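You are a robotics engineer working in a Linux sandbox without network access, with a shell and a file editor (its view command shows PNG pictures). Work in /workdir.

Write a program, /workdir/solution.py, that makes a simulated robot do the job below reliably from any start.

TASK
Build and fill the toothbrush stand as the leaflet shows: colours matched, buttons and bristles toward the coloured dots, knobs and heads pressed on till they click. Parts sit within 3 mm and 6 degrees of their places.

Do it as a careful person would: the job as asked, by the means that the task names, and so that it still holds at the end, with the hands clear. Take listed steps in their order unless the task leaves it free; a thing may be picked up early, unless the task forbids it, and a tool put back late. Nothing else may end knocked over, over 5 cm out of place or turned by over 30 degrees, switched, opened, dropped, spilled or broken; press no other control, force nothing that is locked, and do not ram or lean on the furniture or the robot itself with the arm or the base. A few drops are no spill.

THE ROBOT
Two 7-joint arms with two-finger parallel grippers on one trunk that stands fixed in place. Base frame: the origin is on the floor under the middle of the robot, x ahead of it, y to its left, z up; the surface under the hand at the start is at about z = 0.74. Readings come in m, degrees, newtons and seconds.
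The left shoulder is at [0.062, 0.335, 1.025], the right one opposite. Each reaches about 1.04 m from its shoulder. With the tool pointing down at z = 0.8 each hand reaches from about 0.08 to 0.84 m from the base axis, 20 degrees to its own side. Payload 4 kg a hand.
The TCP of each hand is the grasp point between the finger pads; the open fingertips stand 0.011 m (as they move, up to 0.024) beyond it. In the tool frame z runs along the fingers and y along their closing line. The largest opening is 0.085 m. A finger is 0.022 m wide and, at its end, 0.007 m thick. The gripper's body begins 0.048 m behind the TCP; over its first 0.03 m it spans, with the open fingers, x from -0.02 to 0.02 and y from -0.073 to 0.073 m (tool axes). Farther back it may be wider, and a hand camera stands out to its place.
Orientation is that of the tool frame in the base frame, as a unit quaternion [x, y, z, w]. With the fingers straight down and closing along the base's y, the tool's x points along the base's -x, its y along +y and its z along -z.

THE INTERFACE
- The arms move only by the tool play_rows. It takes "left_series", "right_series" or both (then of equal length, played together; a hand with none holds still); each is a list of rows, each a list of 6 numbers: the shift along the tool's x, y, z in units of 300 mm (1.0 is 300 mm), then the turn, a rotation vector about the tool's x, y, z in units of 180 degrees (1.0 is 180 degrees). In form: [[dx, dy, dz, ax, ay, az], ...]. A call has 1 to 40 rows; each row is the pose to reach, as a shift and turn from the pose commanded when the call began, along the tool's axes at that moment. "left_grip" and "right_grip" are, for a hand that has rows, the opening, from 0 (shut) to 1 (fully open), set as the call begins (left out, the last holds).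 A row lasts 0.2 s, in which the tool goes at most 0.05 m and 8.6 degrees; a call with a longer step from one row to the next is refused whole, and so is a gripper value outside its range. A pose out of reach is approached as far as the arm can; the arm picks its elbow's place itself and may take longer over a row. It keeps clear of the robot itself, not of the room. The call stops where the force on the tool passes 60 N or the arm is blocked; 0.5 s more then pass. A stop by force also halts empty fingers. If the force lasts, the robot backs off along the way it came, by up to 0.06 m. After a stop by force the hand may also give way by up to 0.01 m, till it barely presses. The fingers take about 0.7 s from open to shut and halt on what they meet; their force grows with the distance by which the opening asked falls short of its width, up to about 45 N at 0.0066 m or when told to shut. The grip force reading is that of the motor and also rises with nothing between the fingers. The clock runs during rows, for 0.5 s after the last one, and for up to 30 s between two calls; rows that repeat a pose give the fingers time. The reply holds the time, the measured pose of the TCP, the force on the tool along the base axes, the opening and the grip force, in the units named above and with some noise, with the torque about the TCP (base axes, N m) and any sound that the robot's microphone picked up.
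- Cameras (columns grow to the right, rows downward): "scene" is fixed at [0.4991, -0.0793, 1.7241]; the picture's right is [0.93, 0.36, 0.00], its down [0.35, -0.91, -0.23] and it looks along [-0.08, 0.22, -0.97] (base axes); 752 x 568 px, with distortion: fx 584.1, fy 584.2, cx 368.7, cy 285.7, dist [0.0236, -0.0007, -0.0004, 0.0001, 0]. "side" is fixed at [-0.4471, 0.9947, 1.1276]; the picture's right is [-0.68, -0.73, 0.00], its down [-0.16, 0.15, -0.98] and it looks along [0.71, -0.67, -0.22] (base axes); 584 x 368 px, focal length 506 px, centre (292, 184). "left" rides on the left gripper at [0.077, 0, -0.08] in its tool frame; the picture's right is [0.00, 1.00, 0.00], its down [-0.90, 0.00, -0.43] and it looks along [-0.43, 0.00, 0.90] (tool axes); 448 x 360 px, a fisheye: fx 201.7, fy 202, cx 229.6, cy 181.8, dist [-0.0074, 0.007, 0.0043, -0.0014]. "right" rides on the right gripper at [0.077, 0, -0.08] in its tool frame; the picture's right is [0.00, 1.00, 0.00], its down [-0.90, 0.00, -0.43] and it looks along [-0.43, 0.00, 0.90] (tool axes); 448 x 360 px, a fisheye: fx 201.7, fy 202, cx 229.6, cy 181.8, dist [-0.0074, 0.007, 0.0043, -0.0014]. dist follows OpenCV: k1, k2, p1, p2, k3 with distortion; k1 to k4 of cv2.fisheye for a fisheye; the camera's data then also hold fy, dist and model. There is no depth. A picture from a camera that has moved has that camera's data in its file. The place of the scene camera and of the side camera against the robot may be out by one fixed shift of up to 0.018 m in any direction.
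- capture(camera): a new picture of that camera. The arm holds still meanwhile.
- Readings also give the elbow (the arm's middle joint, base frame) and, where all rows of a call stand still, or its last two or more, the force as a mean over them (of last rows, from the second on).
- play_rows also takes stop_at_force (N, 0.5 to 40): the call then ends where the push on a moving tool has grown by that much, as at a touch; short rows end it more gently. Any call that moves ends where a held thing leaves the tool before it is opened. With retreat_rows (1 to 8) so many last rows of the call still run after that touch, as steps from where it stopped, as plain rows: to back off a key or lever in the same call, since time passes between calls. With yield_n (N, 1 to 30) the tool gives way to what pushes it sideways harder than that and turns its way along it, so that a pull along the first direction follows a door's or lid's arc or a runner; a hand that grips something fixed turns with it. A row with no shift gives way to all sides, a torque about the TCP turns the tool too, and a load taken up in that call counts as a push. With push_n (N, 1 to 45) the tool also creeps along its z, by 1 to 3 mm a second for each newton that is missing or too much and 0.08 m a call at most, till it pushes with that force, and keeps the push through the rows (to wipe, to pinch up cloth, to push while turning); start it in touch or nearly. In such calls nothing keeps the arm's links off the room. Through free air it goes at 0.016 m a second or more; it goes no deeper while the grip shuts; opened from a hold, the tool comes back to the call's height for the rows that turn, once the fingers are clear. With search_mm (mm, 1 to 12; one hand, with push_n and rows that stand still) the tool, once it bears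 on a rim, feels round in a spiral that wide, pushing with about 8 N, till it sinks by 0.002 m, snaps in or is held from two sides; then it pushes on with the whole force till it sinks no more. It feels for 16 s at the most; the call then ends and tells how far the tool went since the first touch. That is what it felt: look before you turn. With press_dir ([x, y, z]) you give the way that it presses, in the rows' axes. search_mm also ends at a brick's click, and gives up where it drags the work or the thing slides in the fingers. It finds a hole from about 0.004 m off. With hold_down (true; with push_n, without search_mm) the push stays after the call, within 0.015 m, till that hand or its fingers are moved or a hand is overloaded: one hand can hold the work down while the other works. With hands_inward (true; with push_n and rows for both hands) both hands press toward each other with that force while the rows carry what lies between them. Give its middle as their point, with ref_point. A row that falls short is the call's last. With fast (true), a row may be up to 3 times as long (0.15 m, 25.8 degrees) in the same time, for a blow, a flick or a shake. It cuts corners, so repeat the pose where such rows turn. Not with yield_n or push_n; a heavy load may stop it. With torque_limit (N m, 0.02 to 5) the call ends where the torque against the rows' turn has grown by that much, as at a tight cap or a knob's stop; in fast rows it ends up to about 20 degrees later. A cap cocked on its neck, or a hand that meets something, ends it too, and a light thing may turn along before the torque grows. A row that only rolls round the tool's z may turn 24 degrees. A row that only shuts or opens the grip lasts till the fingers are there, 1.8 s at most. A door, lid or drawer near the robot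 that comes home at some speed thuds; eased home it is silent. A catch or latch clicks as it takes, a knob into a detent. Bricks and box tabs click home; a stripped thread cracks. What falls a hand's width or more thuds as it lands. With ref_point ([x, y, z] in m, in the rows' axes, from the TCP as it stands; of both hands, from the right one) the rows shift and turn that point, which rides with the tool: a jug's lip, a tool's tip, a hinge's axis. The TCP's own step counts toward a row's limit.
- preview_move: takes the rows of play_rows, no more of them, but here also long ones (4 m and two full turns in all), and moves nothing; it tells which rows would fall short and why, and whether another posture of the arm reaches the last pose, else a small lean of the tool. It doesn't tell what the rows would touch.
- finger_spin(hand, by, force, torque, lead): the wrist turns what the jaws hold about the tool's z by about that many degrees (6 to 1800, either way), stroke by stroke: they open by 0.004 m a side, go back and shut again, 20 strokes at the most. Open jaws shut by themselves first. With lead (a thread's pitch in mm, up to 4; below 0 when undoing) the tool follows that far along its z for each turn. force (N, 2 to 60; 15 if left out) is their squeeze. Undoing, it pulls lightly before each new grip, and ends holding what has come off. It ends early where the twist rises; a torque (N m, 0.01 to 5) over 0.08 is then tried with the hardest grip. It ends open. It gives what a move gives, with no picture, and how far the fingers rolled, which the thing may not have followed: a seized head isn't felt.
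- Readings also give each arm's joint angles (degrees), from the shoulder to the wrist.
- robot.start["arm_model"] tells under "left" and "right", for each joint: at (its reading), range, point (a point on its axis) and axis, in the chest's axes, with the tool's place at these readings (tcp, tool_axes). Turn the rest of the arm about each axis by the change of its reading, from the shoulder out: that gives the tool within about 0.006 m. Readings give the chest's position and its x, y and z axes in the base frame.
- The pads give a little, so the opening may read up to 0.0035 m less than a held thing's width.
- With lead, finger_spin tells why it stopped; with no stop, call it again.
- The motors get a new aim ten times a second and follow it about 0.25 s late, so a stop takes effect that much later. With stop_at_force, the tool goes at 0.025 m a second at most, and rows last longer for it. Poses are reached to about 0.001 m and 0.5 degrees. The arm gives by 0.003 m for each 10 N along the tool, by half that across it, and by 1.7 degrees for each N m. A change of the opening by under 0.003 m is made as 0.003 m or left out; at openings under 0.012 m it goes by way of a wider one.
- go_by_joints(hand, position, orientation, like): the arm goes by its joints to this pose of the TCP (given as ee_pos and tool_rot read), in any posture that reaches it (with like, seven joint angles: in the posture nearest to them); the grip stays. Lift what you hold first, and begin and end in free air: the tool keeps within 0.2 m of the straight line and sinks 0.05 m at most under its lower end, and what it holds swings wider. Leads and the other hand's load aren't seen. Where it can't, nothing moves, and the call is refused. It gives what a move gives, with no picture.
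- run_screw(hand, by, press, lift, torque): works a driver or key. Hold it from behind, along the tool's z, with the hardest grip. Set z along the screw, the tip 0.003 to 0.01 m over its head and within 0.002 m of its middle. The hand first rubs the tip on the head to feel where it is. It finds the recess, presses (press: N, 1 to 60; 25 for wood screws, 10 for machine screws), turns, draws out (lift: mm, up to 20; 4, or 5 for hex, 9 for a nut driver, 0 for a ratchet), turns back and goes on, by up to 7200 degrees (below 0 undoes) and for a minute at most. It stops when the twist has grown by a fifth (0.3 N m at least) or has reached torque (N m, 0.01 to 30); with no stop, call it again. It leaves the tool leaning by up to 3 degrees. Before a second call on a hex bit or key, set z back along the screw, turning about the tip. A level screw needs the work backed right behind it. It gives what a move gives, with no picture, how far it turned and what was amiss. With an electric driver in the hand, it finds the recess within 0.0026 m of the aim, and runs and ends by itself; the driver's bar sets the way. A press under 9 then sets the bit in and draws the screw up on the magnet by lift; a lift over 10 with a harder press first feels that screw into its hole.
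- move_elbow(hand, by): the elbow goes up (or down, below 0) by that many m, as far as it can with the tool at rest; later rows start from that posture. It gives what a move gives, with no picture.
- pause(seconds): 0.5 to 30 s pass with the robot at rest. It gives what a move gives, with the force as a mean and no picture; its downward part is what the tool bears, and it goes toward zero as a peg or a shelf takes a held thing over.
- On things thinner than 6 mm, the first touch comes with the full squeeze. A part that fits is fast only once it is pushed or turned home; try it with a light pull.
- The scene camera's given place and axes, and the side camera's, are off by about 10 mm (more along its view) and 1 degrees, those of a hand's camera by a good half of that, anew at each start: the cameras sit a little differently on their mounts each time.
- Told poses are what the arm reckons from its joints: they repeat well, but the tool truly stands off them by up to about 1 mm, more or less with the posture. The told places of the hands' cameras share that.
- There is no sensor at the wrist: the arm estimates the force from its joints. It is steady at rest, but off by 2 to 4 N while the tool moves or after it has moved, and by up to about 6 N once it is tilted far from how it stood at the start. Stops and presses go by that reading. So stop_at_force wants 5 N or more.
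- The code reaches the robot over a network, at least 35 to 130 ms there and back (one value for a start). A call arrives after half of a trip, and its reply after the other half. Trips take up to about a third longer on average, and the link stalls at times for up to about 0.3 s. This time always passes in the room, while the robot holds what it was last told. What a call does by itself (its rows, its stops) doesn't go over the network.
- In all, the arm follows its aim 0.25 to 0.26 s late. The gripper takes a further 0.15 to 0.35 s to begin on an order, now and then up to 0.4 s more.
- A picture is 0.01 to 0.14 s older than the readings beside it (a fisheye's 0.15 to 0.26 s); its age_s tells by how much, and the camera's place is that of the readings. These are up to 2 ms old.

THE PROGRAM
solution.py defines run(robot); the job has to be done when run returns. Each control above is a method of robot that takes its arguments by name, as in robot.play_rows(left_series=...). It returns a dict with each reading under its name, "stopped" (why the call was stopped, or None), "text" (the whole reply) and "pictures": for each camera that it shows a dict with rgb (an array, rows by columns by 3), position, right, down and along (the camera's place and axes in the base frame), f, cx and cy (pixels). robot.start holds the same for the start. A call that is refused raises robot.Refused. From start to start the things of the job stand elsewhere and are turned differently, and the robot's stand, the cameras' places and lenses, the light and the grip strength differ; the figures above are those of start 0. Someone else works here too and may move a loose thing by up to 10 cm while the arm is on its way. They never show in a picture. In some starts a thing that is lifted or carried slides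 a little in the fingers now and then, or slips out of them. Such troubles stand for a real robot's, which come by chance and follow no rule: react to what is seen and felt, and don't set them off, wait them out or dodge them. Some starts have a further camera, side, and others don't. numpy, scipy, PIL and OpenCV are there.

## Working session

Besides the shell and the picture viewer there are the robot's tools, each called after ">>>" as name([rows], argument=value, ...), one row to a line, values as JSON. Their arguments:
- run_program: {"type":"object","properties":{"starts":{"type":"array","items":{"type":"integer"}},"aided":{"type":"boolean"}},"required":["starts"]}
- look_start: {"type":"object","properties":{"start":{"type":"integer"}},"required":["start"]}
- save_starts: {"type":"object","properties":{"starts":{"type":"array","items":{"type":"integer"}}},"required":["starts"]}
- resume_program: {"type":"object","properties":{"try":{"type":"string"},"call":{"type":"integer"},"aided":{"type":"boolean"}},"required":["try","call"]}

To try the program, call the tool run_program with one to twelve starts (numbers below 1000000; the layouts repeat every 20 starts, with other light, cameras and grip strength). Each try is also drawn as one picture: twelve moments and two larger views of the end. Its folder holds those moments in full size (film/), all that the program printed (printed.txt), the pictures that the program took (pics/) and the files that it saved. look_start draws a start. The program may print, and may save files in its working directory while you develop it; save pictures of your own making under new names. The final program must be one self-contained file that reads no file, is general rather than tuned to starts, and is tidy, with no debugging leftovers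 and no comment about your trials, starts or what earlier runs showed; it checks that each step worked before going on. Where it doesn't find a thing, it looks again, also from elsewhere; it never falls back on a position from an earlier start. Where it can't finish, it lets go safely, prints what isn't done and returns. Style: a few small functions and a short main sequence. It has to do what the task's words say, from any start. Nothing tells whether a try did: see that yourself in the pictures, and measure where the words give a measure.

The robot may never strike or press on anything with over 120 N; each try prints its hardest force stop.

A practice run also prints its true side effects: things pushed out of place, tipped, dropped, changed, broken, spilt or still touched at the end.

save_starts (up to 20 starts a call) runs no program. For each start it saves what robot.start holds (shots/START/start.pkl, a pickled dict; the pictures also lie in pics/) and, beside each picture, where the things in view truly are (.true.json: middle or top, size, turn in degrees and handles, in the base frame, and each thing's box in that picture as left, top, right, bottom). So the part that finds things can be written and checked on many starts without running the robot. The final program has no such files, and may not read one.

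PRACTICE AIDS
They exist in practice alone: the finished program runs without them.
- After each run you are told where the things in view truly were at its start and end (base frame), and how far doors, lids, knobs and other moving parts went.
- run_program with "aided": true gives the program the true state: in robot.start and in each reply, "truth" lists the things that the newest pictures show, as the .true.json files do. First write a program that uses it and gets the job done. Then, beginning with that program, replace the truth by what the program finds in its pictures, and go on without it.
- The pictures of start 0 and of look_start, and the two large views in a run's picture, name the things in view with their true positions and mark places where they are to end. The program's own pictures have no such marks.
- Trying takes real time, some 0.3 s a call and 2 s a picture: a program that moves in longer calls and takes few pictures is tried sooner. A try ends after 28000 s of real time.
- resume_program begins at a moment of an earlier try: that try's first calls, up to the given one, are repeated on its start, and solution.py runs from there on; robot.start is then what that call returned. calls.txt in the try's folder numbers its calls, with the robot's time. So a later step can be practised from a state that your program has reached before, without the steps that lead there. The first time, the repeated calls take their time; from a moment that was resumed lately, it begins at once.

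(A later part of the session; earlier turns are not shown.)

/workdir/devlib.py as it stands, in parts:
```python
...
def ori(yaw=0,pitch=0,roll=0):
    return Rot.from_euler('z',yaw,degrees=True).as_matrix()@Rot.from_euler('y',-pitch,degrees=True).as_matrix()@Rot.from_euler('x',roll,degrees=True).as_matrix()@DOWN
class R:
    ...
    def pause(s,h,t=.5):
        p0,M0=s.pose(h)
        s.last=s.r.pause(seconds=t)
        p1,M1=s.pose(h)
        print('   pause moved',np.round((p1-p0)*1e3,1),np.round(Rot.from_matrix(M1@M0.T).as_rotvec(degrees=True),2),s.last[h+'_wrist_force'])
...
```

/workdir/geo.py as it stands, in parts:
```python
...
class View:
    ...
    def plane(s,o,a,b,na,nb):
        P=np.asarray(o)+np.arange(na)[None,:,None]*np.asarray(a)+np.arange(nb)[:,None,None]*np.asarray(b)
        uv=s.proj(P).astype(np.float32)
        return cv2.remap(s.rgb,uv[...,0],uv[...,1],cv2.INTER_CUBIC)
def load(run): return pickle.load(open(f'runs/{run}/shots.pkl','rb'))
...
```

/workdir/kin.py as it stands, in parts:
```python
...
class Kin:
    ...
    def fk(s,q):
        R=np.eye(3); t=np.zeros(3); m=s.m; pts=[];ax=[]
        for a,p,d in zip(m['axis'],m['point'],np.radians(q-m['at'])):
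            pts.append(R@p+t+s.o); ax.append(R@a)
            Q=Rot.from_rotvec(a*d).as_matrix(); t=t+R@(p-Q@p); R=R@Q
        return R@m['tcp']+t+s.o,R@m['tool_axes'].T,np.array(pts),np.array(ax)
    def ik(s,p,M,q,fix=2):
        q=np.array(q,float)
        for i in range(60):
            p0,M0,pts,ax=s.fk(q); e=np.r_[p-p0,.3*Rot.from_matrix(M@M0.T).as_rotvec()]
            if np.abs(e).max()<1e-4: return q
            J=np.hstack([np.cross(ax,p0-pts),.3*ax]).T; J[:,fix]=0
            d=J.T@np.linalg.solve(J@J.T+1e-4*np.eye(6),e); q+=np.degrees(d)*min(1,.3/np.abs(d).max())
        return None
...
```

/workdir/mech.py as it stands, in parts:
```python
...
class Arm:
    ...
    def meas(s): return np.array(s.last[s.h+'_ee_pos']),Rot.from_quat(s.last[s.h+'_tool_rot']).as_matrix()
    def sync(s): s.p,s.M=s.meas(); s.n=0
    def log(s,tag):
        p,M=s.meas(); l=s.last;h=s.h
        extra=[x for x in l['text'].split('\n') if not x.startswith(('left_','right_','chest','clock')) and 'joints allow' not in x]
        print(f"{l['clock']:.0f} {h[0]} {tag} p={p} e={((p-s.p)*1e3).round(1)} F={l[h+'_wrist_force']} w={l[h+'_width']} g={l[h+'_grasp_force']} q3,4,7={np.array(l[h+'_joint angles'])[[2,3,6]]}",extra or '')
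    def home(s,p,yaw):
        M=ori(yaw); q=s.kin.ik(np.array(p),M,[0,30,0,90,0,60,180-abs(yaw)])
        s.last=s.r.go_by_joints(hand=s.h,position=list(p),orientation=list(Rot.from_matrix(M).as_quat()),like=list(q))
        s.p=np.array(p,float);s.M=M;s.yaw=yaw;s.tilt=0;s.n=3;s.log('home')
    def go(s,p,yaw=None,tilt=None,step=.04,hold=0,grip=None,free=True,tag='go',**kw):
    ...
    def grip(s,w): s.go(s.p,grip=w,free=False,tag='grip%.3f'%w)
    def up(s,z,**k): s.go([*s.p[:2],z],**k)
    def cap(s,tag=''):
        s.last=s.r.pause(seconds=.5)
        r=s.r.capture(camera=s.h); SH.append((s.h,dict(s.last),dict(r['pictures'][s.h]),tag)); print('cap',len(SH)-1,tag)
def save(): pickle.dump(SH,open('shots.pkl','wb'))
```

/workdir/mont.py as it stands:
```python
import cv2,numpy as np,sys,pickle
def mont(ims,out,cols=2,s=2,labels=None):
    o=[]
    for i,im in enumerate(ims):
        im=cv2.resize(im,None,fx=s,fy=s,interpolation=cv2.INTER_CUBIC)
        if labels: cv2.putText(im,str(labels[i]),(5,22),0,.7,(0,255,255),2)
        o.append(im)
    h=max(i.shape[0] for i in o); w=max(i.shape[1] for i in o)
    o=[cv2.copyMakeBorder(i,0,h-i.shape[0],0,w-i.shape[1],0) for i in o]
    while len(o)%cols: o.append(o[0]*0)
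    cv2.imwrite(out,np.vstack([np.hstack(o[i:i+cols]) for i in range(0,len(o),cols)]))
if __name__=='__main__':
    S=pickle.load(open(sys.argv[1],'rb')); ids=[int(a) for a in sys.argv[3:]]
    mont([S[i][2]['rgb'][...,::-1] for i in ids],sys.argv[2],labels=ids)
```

View /workdir/v/a.png

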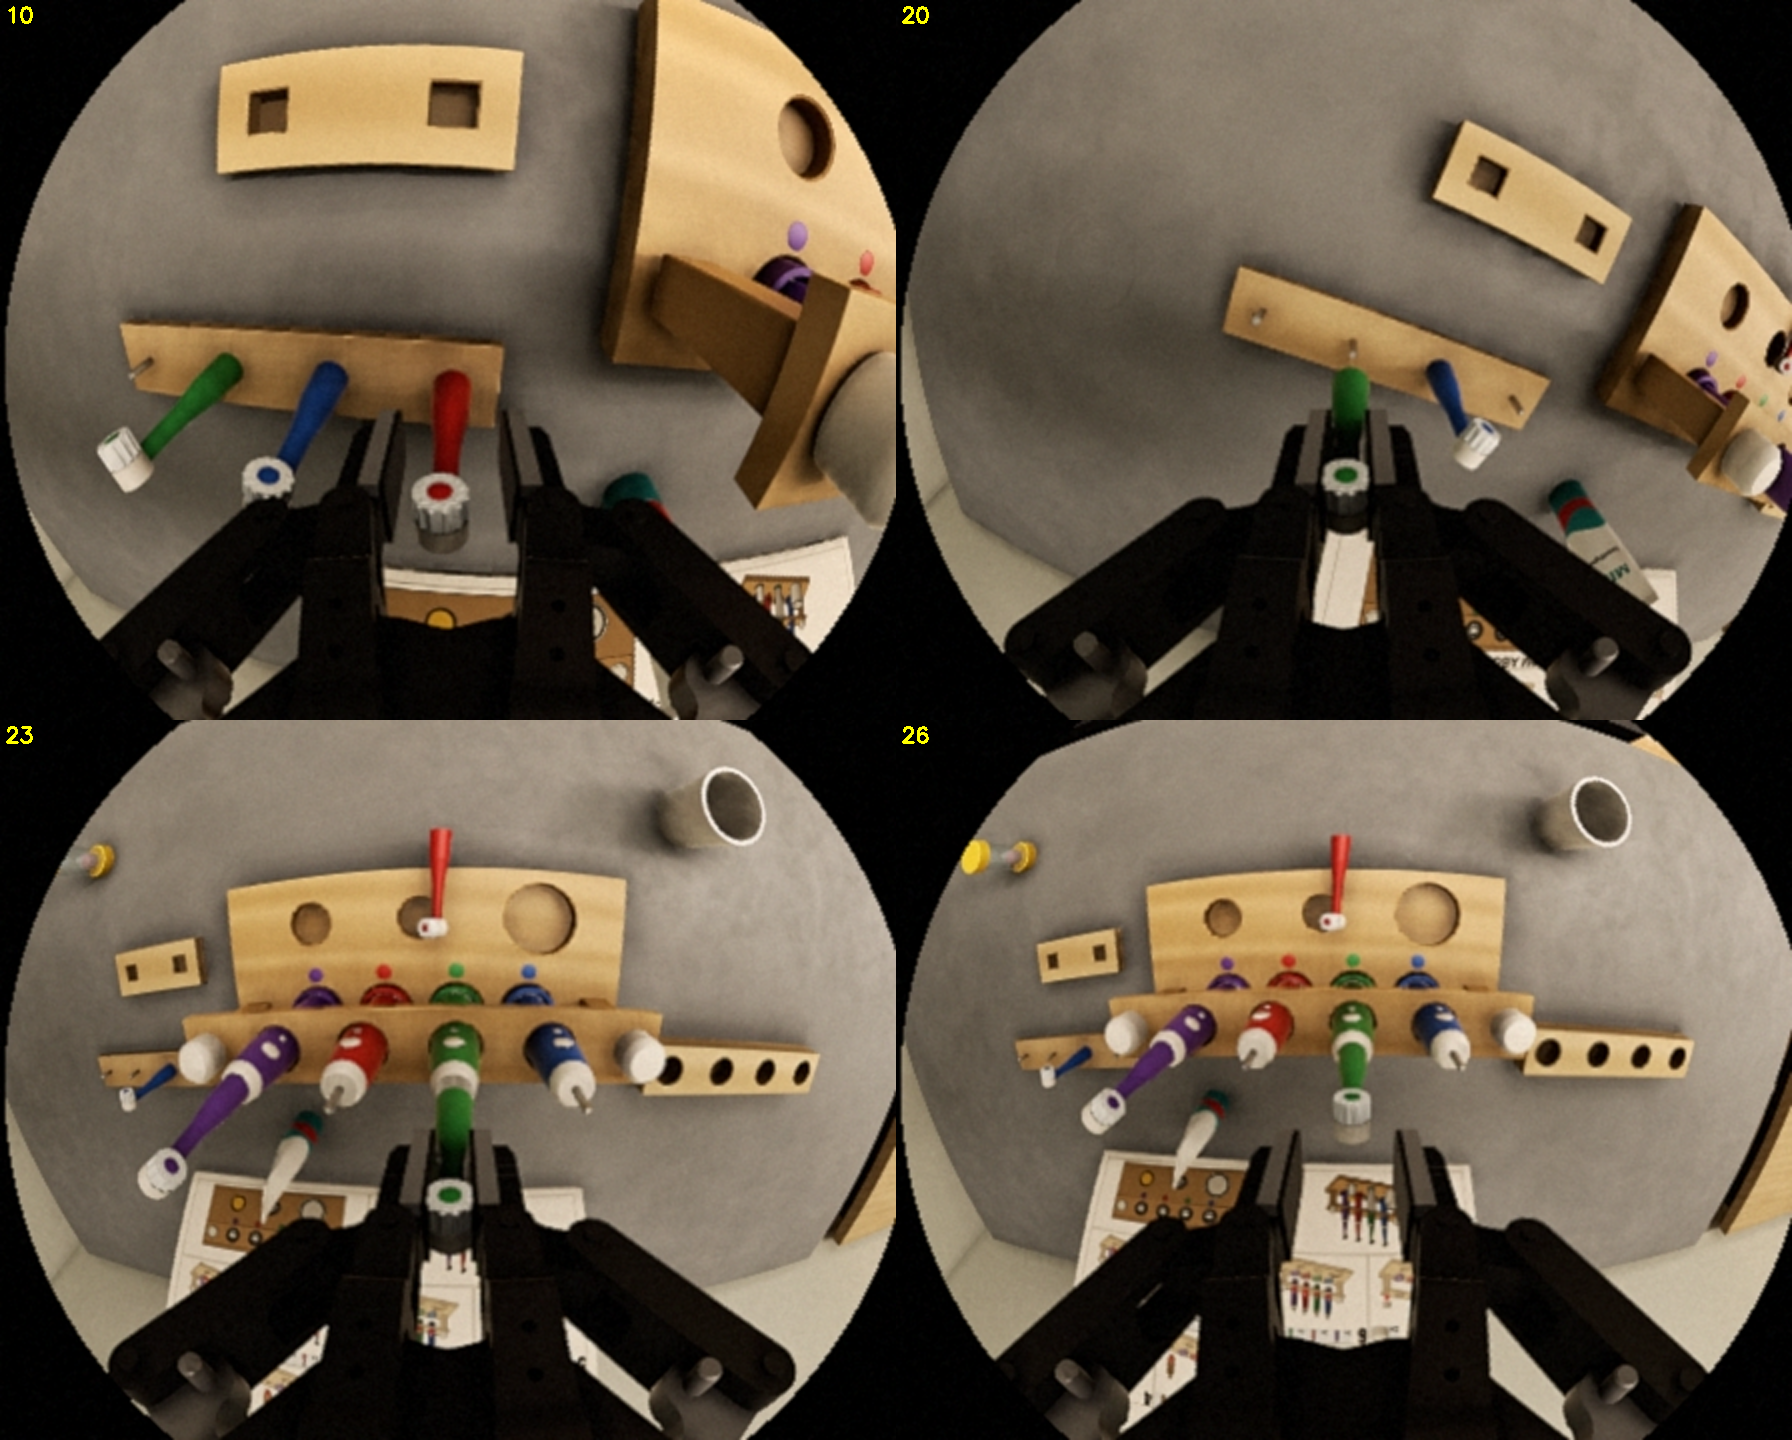

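```bash
cd /workdir && cat > t4.py <<'E'
from geo import *
from mont import mont
S=load('010_start0'); m=np.load('mount0r.npy')
ims=[]
for i in (4,8,26,35):
    v=View(S[i][2],m); im=v.plane([.34,-.03,.758],[0,.0004,0],[.0004,0,0],900,330)[...,::-1].copy()
    for y in (-.078,-.026,.026,.078): cv2.circle(im,(int((.149+y+.03)/.0004),int((.426-.34)/.0004)),15,(255,255,0),1)
    cv2.rectangle(im,(int((.149-.148+.03)/.0004),int((.352-.34)/.0004)),(int((.149+.148+.03)/.0004),400),(255,255,0),1)
    ims.append(im)
mont(ims,'v/a.png',cols=2,s=1)
E
python3 t4.py
```

```text
(no output)
```

View /workdir/v/a.png

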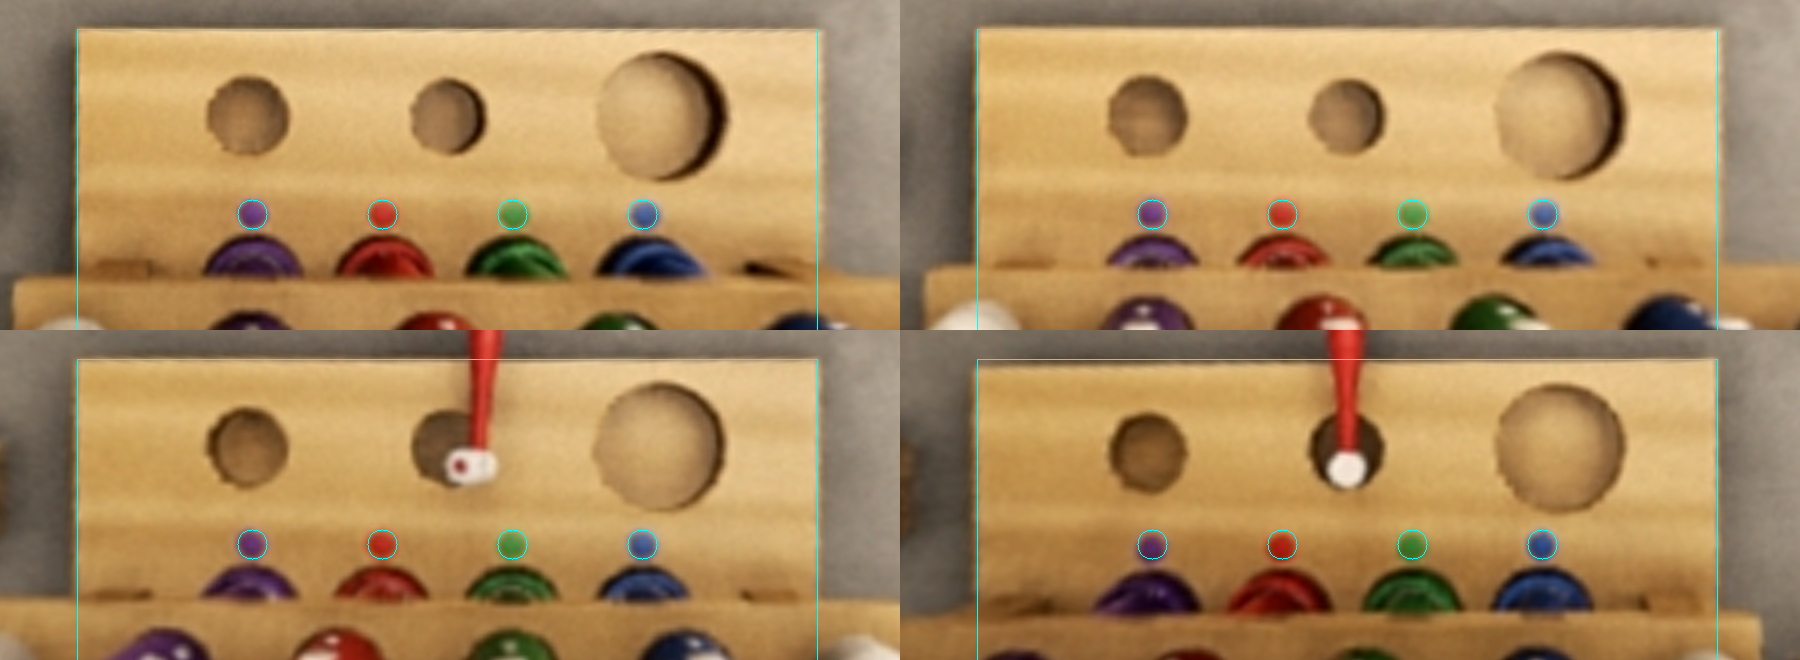

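```bash
cd /workdir && cat > solution.py <<'E'
import sys; sys.path.insert(0,'/workdir')
from mech import *
def run(robot):
    L=Arm(robot,'left');R=Arm(robot,'right')
    D=[]
    for a,pts in ((R,[((.36,-.3),-60,.764),((.62,-.3),-40,.764),((.39,.03),0,.782),((.375,.19),0,.782)]),(L,[((.38,.62),60,.764),((.62,.5),60,.764),((.375,.19),10,.782)])):
        a.home([.42,.3*a.sg,1.08],60*a.sg); a.grip(0)
        for xy,yaw,z in pts:
            a.go([*xy,1.0],yaw); a.up(z+.01); a.up(z+.004); 
            r0=robot.pause(seconds=.5)
            for d in (.005,.012,.02):
                a.go([*xy,z-d],free=False,step=.004); r=robot.pause(seconds=.5); D.append((a.h,a.p.copy(),a.M.copy(),dict(r0),dict(r)))
            a.go([*xy,z+.01],free=False,step=.01); a.up(1.0)
        a.go([.42,.3*a.sg,1.08],60*a.sg)
    pickle.dump(D,open('D.pkl','wb'))
E
```

```text
(no output)
```

>>> run_program(starts=[0])

```text
start 0: the program ran to its end; ended at 141 s after 90 calls; force stops 0; side effects: none; picture: runs/011_start0/film.png
truly, at the start (base frame, m): square post middle [0.405, -0.059, 0.796], turned -90.0 degrees; square post middle [0.405, -0.121, 0.796], turned -90.0 degrees; brush rail middle [0.301, 0.118, 0.745], turned -85.0 degrees; blue drip cup middle [0.549, 0.169, 0.751], turned 57.0 degrees; blue toothbrush handle middle [0.5, 0.413, 0.824], turned -78.0 degrees; green drip cup middle [0.572, 0.322, 0.751], turned -92.0 degrees; green toothbrush handle middle [0.5, 0.529, 0.824], turned -115.0 degrees; red drip cup middle [0.274, 0.52, 0.751], turned -83.0 degrees; red toothbrush handle middle [0.5, 0.355, 0.824], turned -60.0 degrees; purple drip cup middle [0.354, 0.447, 0.751], turned 120.0 degrees; purple toothbrush handle middle [0.5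, 0.471, 0.824], turned -98.0 degrees; rinsing beaker middle [0.289, 0.356, 0.776], turned 15.0 degrees; mint toothpaste middle [0.564, 0.04, 0.795], turned -20.0 degrees; sand timer middle [0.289, -0.158, 0.78], turned 139.0 degrees; post knob middle [0.567, -0.126, 0.75], turned -75.0 degrees; post knob middle [0.293, -0.093, 0.75], turned 110.0 degrees
truly, at the end (base frame, m): square post middle [0.405, -0.059, 0.796], turned -90.0 degrees; square post middle [0.405, -0.121, 0.796], turned -90.0 degrees; brush rail middle [0.301, 0.118, 0.745], turned -85.0 degrees; blue drip cup middle [0.549, 0.169, 0.751], turned 57.0 degrees; blue toothbrush handle middle [0.5, 0.413, 0.824], turned -78.0 degrees; green drip cup middle [0.572, 0.322, 0.751], turned -92.0 degrees; green toothbrush handle middle [0.5, 0.529, 0.824], turned -115.0 degrees; red drip cup middle [0.274, 0.52, 0.751], turned -83.0 degrees; red toothbrush handle middle [0.5, 0.355, 0.824], turned -60.0 degrees; purple drip cup middle [0.354, 0.447, 0.751], turned 120.0 degrees; purple toothbrush handle middle [0.5, 0.471, 0.824], turned -98.0 degrees; rinsing beaker middle [0.289, 0.356, 0.776], turned 15.0 degrees; mint toothpaste middle [0.564, 0.04, 0.795], turned -20.0 degrees; sand timer middle [0.289, -0.158, 0.78], turned 139.0 degrees; post knob middle [0.567, -0.126, 0.75], turned -75.0 degrees; post knob middle [0.293, -0.093, 0.75], turned 110.0 degrees
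-5.7 108.7 156.1] 
97 l go p=[0.3803 0.6204 0.7636] e=[0.3 0.4 4.6] F=[-0.4, -1.6, 12.0] w=0.0 g=36.4 q3,4,7=[ -5.6 109.  155.8] 
99 l go p=[0.3803 0.6204 0.7636] e=[ 0.3  0.4 11.6] F=[-3.5, -4.0, 26.3] w=0.0 g=36.5 q3,4,7=[ -5.7 108.9 155.8] 
101 l go p=[0.3803 0.6204 0.7636] e=[ 0.3  0.4 19.6] F=[-6.7, -6.5, 43.0] w=0.0 g=35.5 q3,4,7=[ -5.8 108.8 155.7] 
104 l go p=[0.3797 0.6205 0.7743] e=[-0.3  0.5  0.3] F=[1.5, 1.8, -1.5] w=0.0 g=36.3 q3,4,7=[ -6.4 108.7 155.6] 
106 l go p=[0.3797 0.6199 0.9988] e=[-0.3 -0.1 -1.2] F=[1.6, 1.6, -1.9] w=0.0 g=36.4 q3,4,7=[-11.2  91.6 158.6] 
108 l go p=[0.6201 0.4995 0.9989] e=[ 0.1 -0.5 -1.1] F=[-0.3, 2.9, 1.4] w=0.0 g=36.1 q3,4,7=[-10.9  56.1 132.7] 
111 l go p=[0.6203 0.5005 0.7743] e=[0.3 0.6 0.3] F=[1.9, 0.1, 1.2] w=0.0 g=36.3 q3,4,7=[ -9.   74.5 130.6] 
112 l go p=[0.6195 0.5002 0.7685] e=[-0.6  0.2  0.5] F=[-0.7, 2.1, 0.4] w=0.0 g=35.9 q3,4,7=[ -8.9  74.8 130.5] 
114 l go p=[0.6203 0.5005 0.7636] e=[0.3 0.5 4.6] F=[-3.1, 0.1, 8.6] w=0.0 g=35.8 q3,4,7=[ -9.   74.7 130.5] 
116 l go p=[0.6203 0.5005 0.7636] e=[ 0.3  0.5 11.6] F=[-7.6, -1.1, 19.9] w=0.0 g=36.5 q3,4,7=[ -9.   74.6 130.5] 
118 l go p=[0.6204 0.5005 0.7636] e=[ 0.4  0.5 19.6] F=[-12.6, -2.3, 32.7] w=0.0 g=35.8 q3,4,7=[ -9.1  74.5 130.5] 
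120 l go p=[0.6196 0.5009 0.7747] e=[-0.4  0.9  0.7] F=[-0.8, 1.0, -1.2] w=0.0 g=36.0 q3,4,7=[ -9.4  74.6 130.4] 
122 l go p=[0.6199 0.4994 1.0003] e=[-0.1 -0.6  0.3] F=[-0.7, 2.3, 0.9] w=0.0 g=36.6 q3,4,7=[-12.3  56.  132.1] 
125 l go p=[0.3743 0.1899 0.9996] e=[-0.7 -0.1 -0.4] F=[0.7, 2.1, 0.0] w=0.0 g=36.2 q3,4,7=[-32.7 105.8 139.3] 
127 l go p=[0.375  0.1905 0.7916] e=[ 0.1  0.5 -0.4] F=[0.7, 2.7, 1.0] w=0.0 g=36.2 q3,4,7=[-20.1 124.1 122.6] 
128 l go p=[0.375  0.19   0.7856] e=[ 0.1 -0.1 -0.4] F=[2.2, 3.2, 0.6] w=0.0 g=35.9 q3,4,7=[-19.3 124.4 121.9] 
130 l go p=[0.3756 0.1899 0.7837] e=[ 0.6 -0.1  6.7] F=[-1.6, 2.4, 17.3] w=0.0 g=34.9 q3,4,7=[-18.9 124.4 121.5] 
132 l go p=[0.3756 0.1899 0.7837] e=[ 0.6 -0.1 13.7] F=[-4.4, 4.3, 35.1] w=0.0 g=35.1 q3,4,7=[-18.9 124.4 121.4] 
134 l go p=[0.3756 0.1899 0.7836] e=[ 0.6 -0.1 21.6] F=[-7.4, 6.2, 55.2] w=0.0 g=34.9 q3,4,7=[-18.9 124.5 121.2] 
137 l go p=[0.375  0.1902 0.7921] e=[0.  0.2 0.1] F=[-0.8, 0.8, 0.4] w=0.0 g=36.1 q3,4,7=[-20.5 124.2 121.9] 
139 l go p=[0.3745 0.1897 1.0001] e=[-0.5 -0.3  0.1] F=[0.1, 0.5, -0.3] w=0.0 g=36.3 q3,4,7=[-34.5 105.8 138.8] 
140 l go p=[0.42   0.3003 1.0804] e=[0.  0.3 0.4] F=[-0.4, 0.6, -0.5] w=0.0 g=36.4 q3,4,7=[-21.9  92.2 112.2]
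```

```bash
cd /workdir && cat > t5.py <<'E'
from geo import *
from kin import Kin
np.set_printoptions(suppress=True,precision=3,linewidth=200)
D=pickle.load(open('runs/011_start0/D.pkl','rb')); st=pickle.load(open('shots/0/start.pkl','rb'))
A=[];b=[]
for i in range(0,len(D),3):
    h,p,M,r0,r=D[i]; h,p2,M2,_,r2=D[i+2]
    k=Kin(st,h); P,_,pts,ax=k.fk(np.array(r[h+'_joint angles'])); J=np.hstack([np.cross(ax,P-pts),ax]).T
    dW=np.r_[np.array(r2[h+'_wrist_force'])-r[h+'_wrist_force'],np.array(r2[h+'_wrist_torque'])-r[h+'_wrist_torque']]
    de=np.r_[(np.array(r2[h+'_ee_pos'])-p2)-(np.array(r[h+'_ee_pos'])-p),(Rot.from_quat(r2[h+'_tool_rot'])*Rot.from_quat(r[h+'_tool_rot']).inv()).as_rotvec()]
    print(h,p,dW,de*1e3)
    tau=J.T@dW; w=np.r_[1,1,1,.1,.1,.1]
    A.append((J*tau)*w[:,None]); b.append(de*w)
from scipy.optimize import nnls
c,_=nnls(np.vstack(A),np.concatenate(b)); print(c*1e3,1/np.maximum(c,1e-9)); print(((np.vstack(A)@c-np.concatenate(b))*1e3).reshape(-1,6))
for h,p,yaw in (('right',[.454,.072,.95],0),('right',[.454,.175,.95],0),('right',[.454,.02,.87],-30),('left',[.454,.23,.95],0),('left',[.454,.278,.87],30)):
    from devlib import ori
    k=Kin(st,h); q=k.ik(np.array(p),ori(yaw),[0,30,-25,90,0,60,140]); P,_,pts,ax=k.fk(q); J=np.hstack([np.cross(ax,P-pts),ax]).T
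    print(h,p,(J*c)@J.T@[0,0,30,0,0,0]*1e3, (J*1e-3)@J.T@[0,0,30,0,0,0]*1e3)
E
python3 t5.py
```

```text
right [ 0.36  -0.3    0.759] [-5.3  -1.6  39.6   0.06  0.18 -0.01] [-0.1    0.    14.9    0.732 -2.732 -0.002]
right [ 0.62  -0.3    0.759] [-9.5  -0.8  25.4  -0.01  0.28  0.  ] [ 0.     0.    14.9   -0.684 -1.879  0.   ]
right [0.39  0.03  0.777] [-5.8  -7.4  29.4  -0.19  0.23  0.01] [ 0.     0.1   15.     0.004 -2.     0.004]
right [0.375 0.19  0.777] [-4.   -8.   24.5  -0.21  0.28  0.01] [ 0.     0.    15.     0.     2.    -0.002]
left [0.38  0.62  0.759] [-6.2  -4.8  31.2  -0.2   0.2   0.01] [ 0.  0. 15.  0.  0.  0.]
left [0.62  0.5   0.759] [-9.4  -2.4  23.9  -0.12  0.26 -0.01] [ 0.  0. 15.  0.  0.  0.]
left [0.375 0.19  0.777] [-5.8   3.8  37.7   0.04  0.25  0.01] [ 0.     0.    14.9    0.174 -1.993 -0.002]
[ 4.639  2.583  5.654  0.154 10.37   8.439  7.247] [ 215.563  387.192  176.855 6514.      96.436  118.495  137.99 ]
[[ 2.211 -0.407 -6.899 -0.013 -0.814 -0.123]
 [-0.668  0.452  1.808  0.107 -0.062  0.055]
 [-1.    -0.402  0.063  0.059 -0.311  0.087]
 [-0.295 -0.531  3.001  0.319 -0.579 -0.073]
 [ 0.188  0.568 -2.482  0.586 -0.309 -0.017]
 [-0.573 -1.14   2.088  0.038 -0.173 -0.036]
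 [ 1.552  0.489 -5.059  0.411 -1.127 -0.155]]
right [0.454, 0.072, 0.95] [ -2.031   7.107  25.105  32.552 -31.03   10.96 ] [  2.762   3.768  11.805  17.043 -17.972  -0.412]
right [0.454, 0.175, 0.95] [ -1.936   6.703  32.709  43.304 -28.21    7.942] [  2.379   3.579  14.875  21.784 -16.572  -1.512]
right [0.454, 0.02, 0.87] [  0.732   9.336  22.024  28.501 -30.981  11.759] [  4.064   4.356  10.019  13.97  -17.797  -0.002]
left [0.454, 0.23, 0.95] [  1.887  -3.436  12.251  -1.288 -31.109  -7.904] [  4.343  -1.449   6.656  -2.233 -19.028  -0.21 ]
left [0.454, 0.278, 0.87] [  4.505  -3.771  11.918   0.318 -30.6    -9.295] [  5.041  -0.889   5.782  -0.026 -17.493  -0.411]
```

```bash
cd /workdir && cat >> t5.py <<'E'
print('----')
X=[]
for i in range(0,len(D),3):
    h,p,M,r0,r=D[i]; h,p2,M2,_,r2=D[i+2]
    k=Kin(st,h); P,_,pts,ax=k.fk(np.array(r[h+'_joint angles'])); J=np.hstack([np.cross(ax,P-pts),ax]).T
    dW=np.r_[np.array(r2[h+'_wrist_force'])-r[h+'_wrist_force'],np.array(r2[h+'_wrist_torque'])-r[h+'_wrist_torque']]
    X.append((J,dW))
def res(x,show=False):
    c=1/np.exp(x[[0,1,0,2,3,3,3]]); r=[]
    for J,dW in X:
        W=np.linalg.solve((J*c)@J.T,[0,0,.015,0,0,0]); r.append((W-dW)*[1,1,1,3,3,3])
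    return np.array(r) if show else np.concatenate(r)
o=least_squares(res,np.log([500,500,500,100.])); print(np.exp(o.x)); print(res(o.x,True))
c=1/np.exp(o.x[[0,1,0,2,3,3,3]])
for h,p,yaw in (('right',[.454,.072,.93],0),('right',[.454,.175,.95],0),('right',[.454,.02,.87],-30),('left',[.454,.23,.95],0),('left',[.454,.278,.87],30)):
    k=Kin(st,h); q=k.ik(np.array(p),ori(yaw),[0,30,-25,90,0,60,140]); P,_,pts,ax=k.fk(q); J=np.hstack([np.cross(ax,P-pts),ax]).T
    C=(J*c)@J.T; d=np.linalg.inv(np.linalg.inv(C)[:3,:3])@[0,0,30]
    print(h,p,C@[0,0,30,0,0,0]*1e3,d*1e3)
E
python3 t5.py | sed -n '/----/,$p'
```

```text
----
[ 20.173 288.999   9.37   51.205]
[[  1.726   1.408  15.393  -3.058   4.408  -0.216]
 [  1.22    0.428 -10.927  -0.818  -4.003  -0.273]
 [  1.171   1.937 -11.864   0.504  -2.874  -0.304]
 [  0.006   1.823 -12.517   1.671  -3.477  -0.327]
 [  0.738   0.066  -6.299   2.236  -0.318   0.218]
 [  1.565  -0.006 -11.021   2.632  -3.409   0.346]
 [  2.505   0.697  -1.87   -0.5     4.173  -0.605]]
right [0.454, 0.072, 0.93] [ 244.139  289.493  302.331  793.855 -537.33  -157.047] [-0.845  7.778 54.353]
right [0.454, 0.175, 0.95] [ 197.738  241.268  330.645  882.048 -431.252 -246.261] [-7.816 -1.168 62.93 ]
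right [0.454, 0.02, 0.87] [ 268.119  290.649  247.111  672.701 -542.789 -122.472] [ 3.219 13.637 45.57 ]
left [0.454, 0.23, 0.95] [ 383.772 -126.513  246.993 -299.266 -839.735   59.43 ] [12.428 -9.255 39.481]
left [0.454, 0.278, 0.87] [ 365.08   -82.802  169.628 -172.035 -709.773   52.125] [ 14.099 -10.341  28.968]
```

```bash
cd /workdir && cat >> t5.py <<'E'
print('====')
def CC(J,x):
    c=np.exp(x[[0,0,0,1,2,2,2]]); return (J*c)@J.T+np.diag(np.exp(x[[3,3,4,5,5,5]]))
def res(x,show=False):
    r=[(np.linalg.solve(CC(J,x),[0,0,.015,0,0,0])-dW)*[1,1,1,10,10,10] for J,dW in X]
    return np.array(r) if show else np.concatenate(r)
o=least_squares(res,np.log([1e-3,1e-3,2e-3,.15e-3,.3e-3,.03])); print(np.exp(o.x)*1e3); print(res(o.x,True))
for h,p,yaw in (('right',[.454,.072,.93],0),('right',[.454,.175,.95],0),('right',[.454,.02,.87],-30),('left',[.454,.23,.95],0),('left',[.454,.278,.87],30),('left',[.55,.03,.95],30),('right',[.55,-.18,.87],-30)):
    k=Kin(st,h); q=k.ik(np.array(p),ori(yaw),[0,30,-25,90,0,60,140])
    if q is None: continue
    P,_,pts,ax=k.fk(q); J=np.hstack([np.cross(ax,P-pts),ax]).T
    C=CC(J,o.x)
    print(h,p,C@[0,0,30,0,0,0]*1e3)
E
python3 t5.py | sed -n '/====/,$p'
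```

```text
====
[ 1.126  1.716  0.     0.424  0.292 48.605]
[[-0.106  0.868  0.11  -0.826  0.335  0.056]
 [ 0.108  0.076  0.072 -0.053  0.106 -0.03 ]
 [ 0.119  0.632 -0.616 -0.117 -0.205 -0.233]
 [-0.812 -0.032 -0.382 -0.359 -1.07  -0.153]
 [-0.006 -0.499  0.916  0.133 -0.061 -0.004]
 [ 0.172 -0.092  0.396  0.301  0.194  0.143]
 [-0.561 -0.792 -0.509  0.257 -0.072  0.2  ]]
right [0.454, 0.072, 0.93] [  5.02    5.865  23.375  22.807 -23.126  -1.852]
right [0.454, 0.175, 0.95] [  3.991   5.155  27.045  28.743 -21.162  -3.469]
right [0.454, 0.02, 0.87] [  6.267   6.187  21.18   18.838 -23.018  -1.262]
left [0.454, 0.23, 0.95] [  7.037  -2.161  17.511  -4.023 -25.828   0.481]
left [0.454, 0.278, 0.87] [  7.681  -1.243  16.093  -0.776 -23.354   0.282]
left [0.55, 0.03, 0.95] [  5.842  -4.171  24.037 -17.106 -28.472   2.072]
right [0.55, -0.18, 0.87] [  8.195   2.993  20.534   7.179 -28.125  -1.092]
```

```bash
cd /workdir && cat >> mech.py <<'E'
def give(a):
    P,_,pts,ax=a.kin.fk(np.array(a.last[a.h+'_joint angles'])); J=np.hstack([np.cross(ax,P-pts),ax]).T
    return (J*[1.13e-3,1.13e-3,1.13e-3,1.7e-3,0,0,0])@J[2]+[0,0,.3e-3,0,0,0]
def press(a,F,sink):
    d=-give(a)*(F+12)-[0,0,sink,0,0,0]; n=int(np.ceil(-d[2]/.004))
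    rows=[[*(a.M.T@d[:3]*f/.3),*(a.M.T@d[3:]*f/np.pi)] for f in np.arange(1,n+1)/n]
    a.last=a.r.play_rows(**{a.h+'_series':rows},stop_at_force=F); a.log('PRESS%d'%F); 
    print('   rot',Rot.from_matrix(a.meas()[1]@a.M.T).as_rotvec(degrees=True)); a.sync()
E
cat > solution.py <<'E'
import sys; sys.path.insert(0,'/workdir')
from mech import *
def run(robot):
    L=Arm(robot,'left');R=Arm(robot,'right'); L.yaw=60;R.yaw=-90
    a=R
    for c,y,yaw,ty,tilt,zg,off in (('purple',-.1977,-28,.072,0,.815,0),('red',-.0537,4,.124,0,.815,.001),('green',-.1497,20,.176,0,.810,-.001),('blue',-.1017,-15,.228,12,.815,0)):
        t=np.array([.454,ty-.0012+off]); d=zg-.749
        def sh(yw): return -ori(yw,tilt)[:2,2]*.0
        xy=np.array([.505,y])
        a.go([*xy,.95],yaw,tilt,grip=.026); a.up(.87); a.go([*(xy+sh(yaw)),zg]); a.grip(0); a.up(.87); a.cap('held head'); a.up(1.06)
        a.go([*(t+sh(0)),1.06],0); a.go([*(t+sh(0)),.92+d]); a.cap('head over shaft')
        a.go([*(t+sh(0)),.87+d],stop_at_force=6,step=.004,free=False,tag='INSERT')
        for f in (30,40):
            press(a,f,max(0,a.p[2]-.892-d))
            if 'snap' in a.last['text']: break
        a.cap('head in'); a.grip(.026); a.up(1.03); a.cap('head done'); a.up(1.06)
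    a.go([.4,-.25,1.06],-30,0)
    T=12
    def put(a,xy,zg,w,g,yaw,to,dz):
        a.go([*xy,1.0],yaw,T,grip=w); a.up(zg+.06); a.cap('over'); a.up(zg); a.grip(g); a.up(zg+.05); a.cap('held'); a.up(1.1 if xy[0]>.45 else .95)
        a.go([to[0]-.02,to[1],a.p[2]],0); a.up(zg+.04); a.go([*to,zg+.028]); a.cap('over pocket')
        a.go([*to,zg-.015],stop_at_force=6,step=.004,free=False,tag='INSERT')
        if a.p[2]>zg+dz+.004: a.go(a.p,hold=3,push_n=10,search_mm=4,press_dir=list(a.M.T@[0,0,-1]),tag='SEARCH')
        a.cap('in'); a.grip(w); a.go(a.p+[-.02,0,.08]); a.cap('done'); a.up(1.06)
    put(L,(.289,.356),.80,.075,0,30,(.3865,.235),.008)
    L.go([.4,.45,1.06],60)
    put(R,(.289,-.159),.81,.05,0,0,(.3865,.0695),.008)
    R.go([.56,-.05,1.06],-100,0); R.go([.564,.0,.95],-110,0); R.cap('tube back'); R.up(1.06);R.go([.4,-.3,1.06],-30,0)
    L.go([.564,.04,1.08],70); 
    put(L,(.564,.04),.838,.06,0,70,(.3865,.15),.008)
    save()
E
```

```text
(no output)
```

>>> resume_program(try="008_start0", call=335)

```text
start 0: the program ran to its end; ended at 652 s after 163 calls; force stops 0; side effects: tb paste broken; picture: runs/012_start0/film.png
truly, at the start (base frame, m): square post middle [0.405, -0.059, 0.796], turned -90.0 degrees; square post middle [0.405, -0.121, 0.796], turned -90.0 degrees; brush rail middle [0.301, 0.118, 0.745], turned -85.0 degrees; blue drip cup middle [0.549, 0.169, 0.751], turned 57.0 degrees; blue toothbrush handle middle [0.5, 0.413, 0.824], turned -78.0 degrees; green drip cup middle [0.572, 0.322, 0.751], turned -92.0 degrees; green toothbrush handle middle [0.5, 0.529, 0.824], turned -115.0 degrees; red drip cup middle [0.274, 0.52, 0.751], turned -83.0 degrees; red toothbrush handle middle [0.5, 0.355, 0.824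], turned -60.0 degrees; purple drip cup middle [0.354, 0.447, 0.751], turned 120.0 degrees; purple toothbrush handle middle [0.5, 0.471, 0.824], turned -98.0 degrees; rinsing beaker middle [0.289, 0.356, 0.776], turned 15.0 degrees; mint toothpaste middle [0.564, 0.04, 0.795], turned -20.0 degrees; sand timer middle [0.289, -0.158, 0.78], turned 139.0 degrees; post knob middle [0.567, -0.126, 0.75], turned -75.0 degrees; post knob middle [0.293, -0.093, 0.75], turned 110.0 degrees
truly, at the end (base frame, m): square post middle [0.454, 0.278, 0.8], turned -90.0 degrees; square post middle [0.454, 0.022, 0.8], turned -90.0 degrees; brush rail middle [0.454, 0.15, 0.835], turned -90.0 degrees; blue drip cup middle [0.454, 0.228, 0.759], turned 57.0 degrees; blue toothbrush handle middle [0.453, 0.228, 0.831], turned -91.0 degrees; green drip cup middle [0.454, 0.176, 0.759], turned -172.0 degrees; green toothbrush handle middle [0.454, 0.176, 0.831], turned -90.0 degrees; red drip cup middle [0.454, 0.125, 0.759], turned -83.0 degrees; red toothbrush handle middle [0.455, 0.125, 0.831], turned -90.0 degrees; purple drip cup middle [0.454, 0.073, 0.759], turned 120.0 degrees; purple toothbrush handle middle [0.455, 0.073, 0.831], turned -89.0 degrees; rinsing beaker middle [0.289, 0.356, 0.776], turned 15.0 degrees; mint toothpaste middle [0.387, 0.15, 0.803], turned -89.0 degrees; sand timer middle [0.388, 0.071, 0.788], turned 139.0 degrees; post knob middle [0.454, 0.022, 0.852], turned 14.0 degrees; post knob middle [0.454, 0.278, 0.851], turned 105.0 degrees
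1  1.0599] e=[ 0.3 -1.1 -0.1] F=[1.6, 0.2, 1.0] w=0.0496 g=0.0 q3,4,7=[-9.6 49.2 47.3] 
601 r go p=[ 0.5634 -0.      0.9491] e=[-0.6 -0.  -0.9] F=[-0.1, -1.4, -1.1] w=0.0496 g=0.2 q3,4,7=[-7.5 57.6 33.7] 
cap 26 tube back
604 r go p=[ 0.5636 -0.0002  1.0601] e=[-0.2 -0.2  0.1] F=[2.7, 0.5, -3.4] w=0.0496 g=0.1 q3,4,7=[-7.5 39.2 34.7] 
606 r go p=[ 0.3992 -0.3003  1.0599] e=[-0.8 -0.3 -0.1] F=[1.1, -0.2, -0.5] w=0.0496 g=0.1 q3,4,7=[-28.4  98.2 142. ] 
610 l go p=[0.5639 0.0401 1.0918] e=[-0.1  0.1 11.8] F=[-0.8, 2.4, 0.2] w=0.0748 g=0.1 q3,4,7=[-33.2  34.   67.8] 
611 l go p=[0.5634 0.0397 1.0102] e=[-0.6 -0.3 10.2] F=[-0.9, 2.1, -0.3] w=0.06 g=0.0 q3,4,7=[-35.6  51.1  60.8] 
612 l go p=[0.5636 0.0403 0.9063] e=[-0.3  0.3  8.3] F=[0.2, 1.8, 0.9] w=0.06 g=0.0 q3,4,7=[-33.8  63.7  55.2] 
cap 27 over
614 l go p=[0.5633 0.0392 0.8447] e=[-0.6 -0.8  6.7] F=[0.5, 2.0, 2.6] w=0.06 g=0.0 q3,4,7=[-33.6  68.   51.6] 
616 l grip0.000 p=[0.5637 0.0391 0.8464] e=[-0.1 -0.8  7.4] F=[-0.6, -0.1, 2.9] w=0.0288 g=40.9 q3,4,7=[-33.7  67.8  52.1] 
617 l go p=[0.5631 0.0398 0.8936] e=[-0.7 -0.1  5.6] F=[0.3, 0.4, -0.8] w=0.0288 g=40.6 q3,4,7=[-34.5  64.8  54.6] 
cap 28 held
620 l go p=[0.5632 0.0398 1.1051] e=[-0.5 -0.1  5.1] F=[2.1, -0.5, 0.0] w=0.0288 g=40.6 q3,4,7=[-32.9  30.5  69.3] 
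623 l go p=[0.3658 0.1503 1.1045] e=[-0.7  0.3  3.7] F=[2.2, 0.8, 0.4] w=0.0288 g=40.9 q3,4,7=[-63.3  97.1 143.9] 
625 l go p=[0.3665 0.1499 0.8819] e=[ 0.1 -0.1  3.9] F=[-0.5, 0.8, -2.3] w=0.0288 g=40.5 q3,4,7=[-48.4 125.9 103.1] 
626 l go p=[0.3865 0.1504 0.8692] e=[0.  0.4 3.2] F=[-2.3, 0.1, -0.1] w=0.0288 g=40.0 q3,4,7=[-45.6 124.3 102.3] 
cap 29 over pocket
628 l INSERT p=[0.3867 0.15   0.8545] e=[ 0.2  0.  31.5] F=[0.1, 1.3, 1.5] w=0.0288 g=40.4 q3,4,7=[-42.9 125.3  98.9] ["stopped in row 6 (left hand): the force on the tool changed by as much as was asked; the commanded pose now lies on the row's line, as far along as the tool got"]
646 l SEARCH p=[0.3869 0.1501 0.8541] e=[ 0.2  0.1 -0.4] F=[-3.0, 2.0, 7.7] w=0.0288 g=40.0 q3,4,7=[-42.7 125.5  98.6] ['the left tool went since the first touch: [0.0001, 0.0004, -0.0003]']
cap 30 in
648 l grip0.060 p=[0.3868 0.1515 0.8501] e=[-0.1  1.4 -4. ] F=[1.7, 2.0, 1.7] w=0.0604 g=0.2 q3,4,7=[-42.  125.5  97.9] 
650 l go p=[0.3667 0.151  0.9305] e=[-0.2  0.9 -3.6] F=[-1.1, 1.2, -0.4] w=0.0604 g=0.1 q3,4,7=[-55.6 121.  114. ] 
cap 31 done
652 l go p=[0.3676 0.1511 1.0604] e=[0.9 0.1 0.4] F=[-0.2, 1.9, -0.7] w=0.0604 g=0.1 q3,4,7=[-64.2 104.  140.1]
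```

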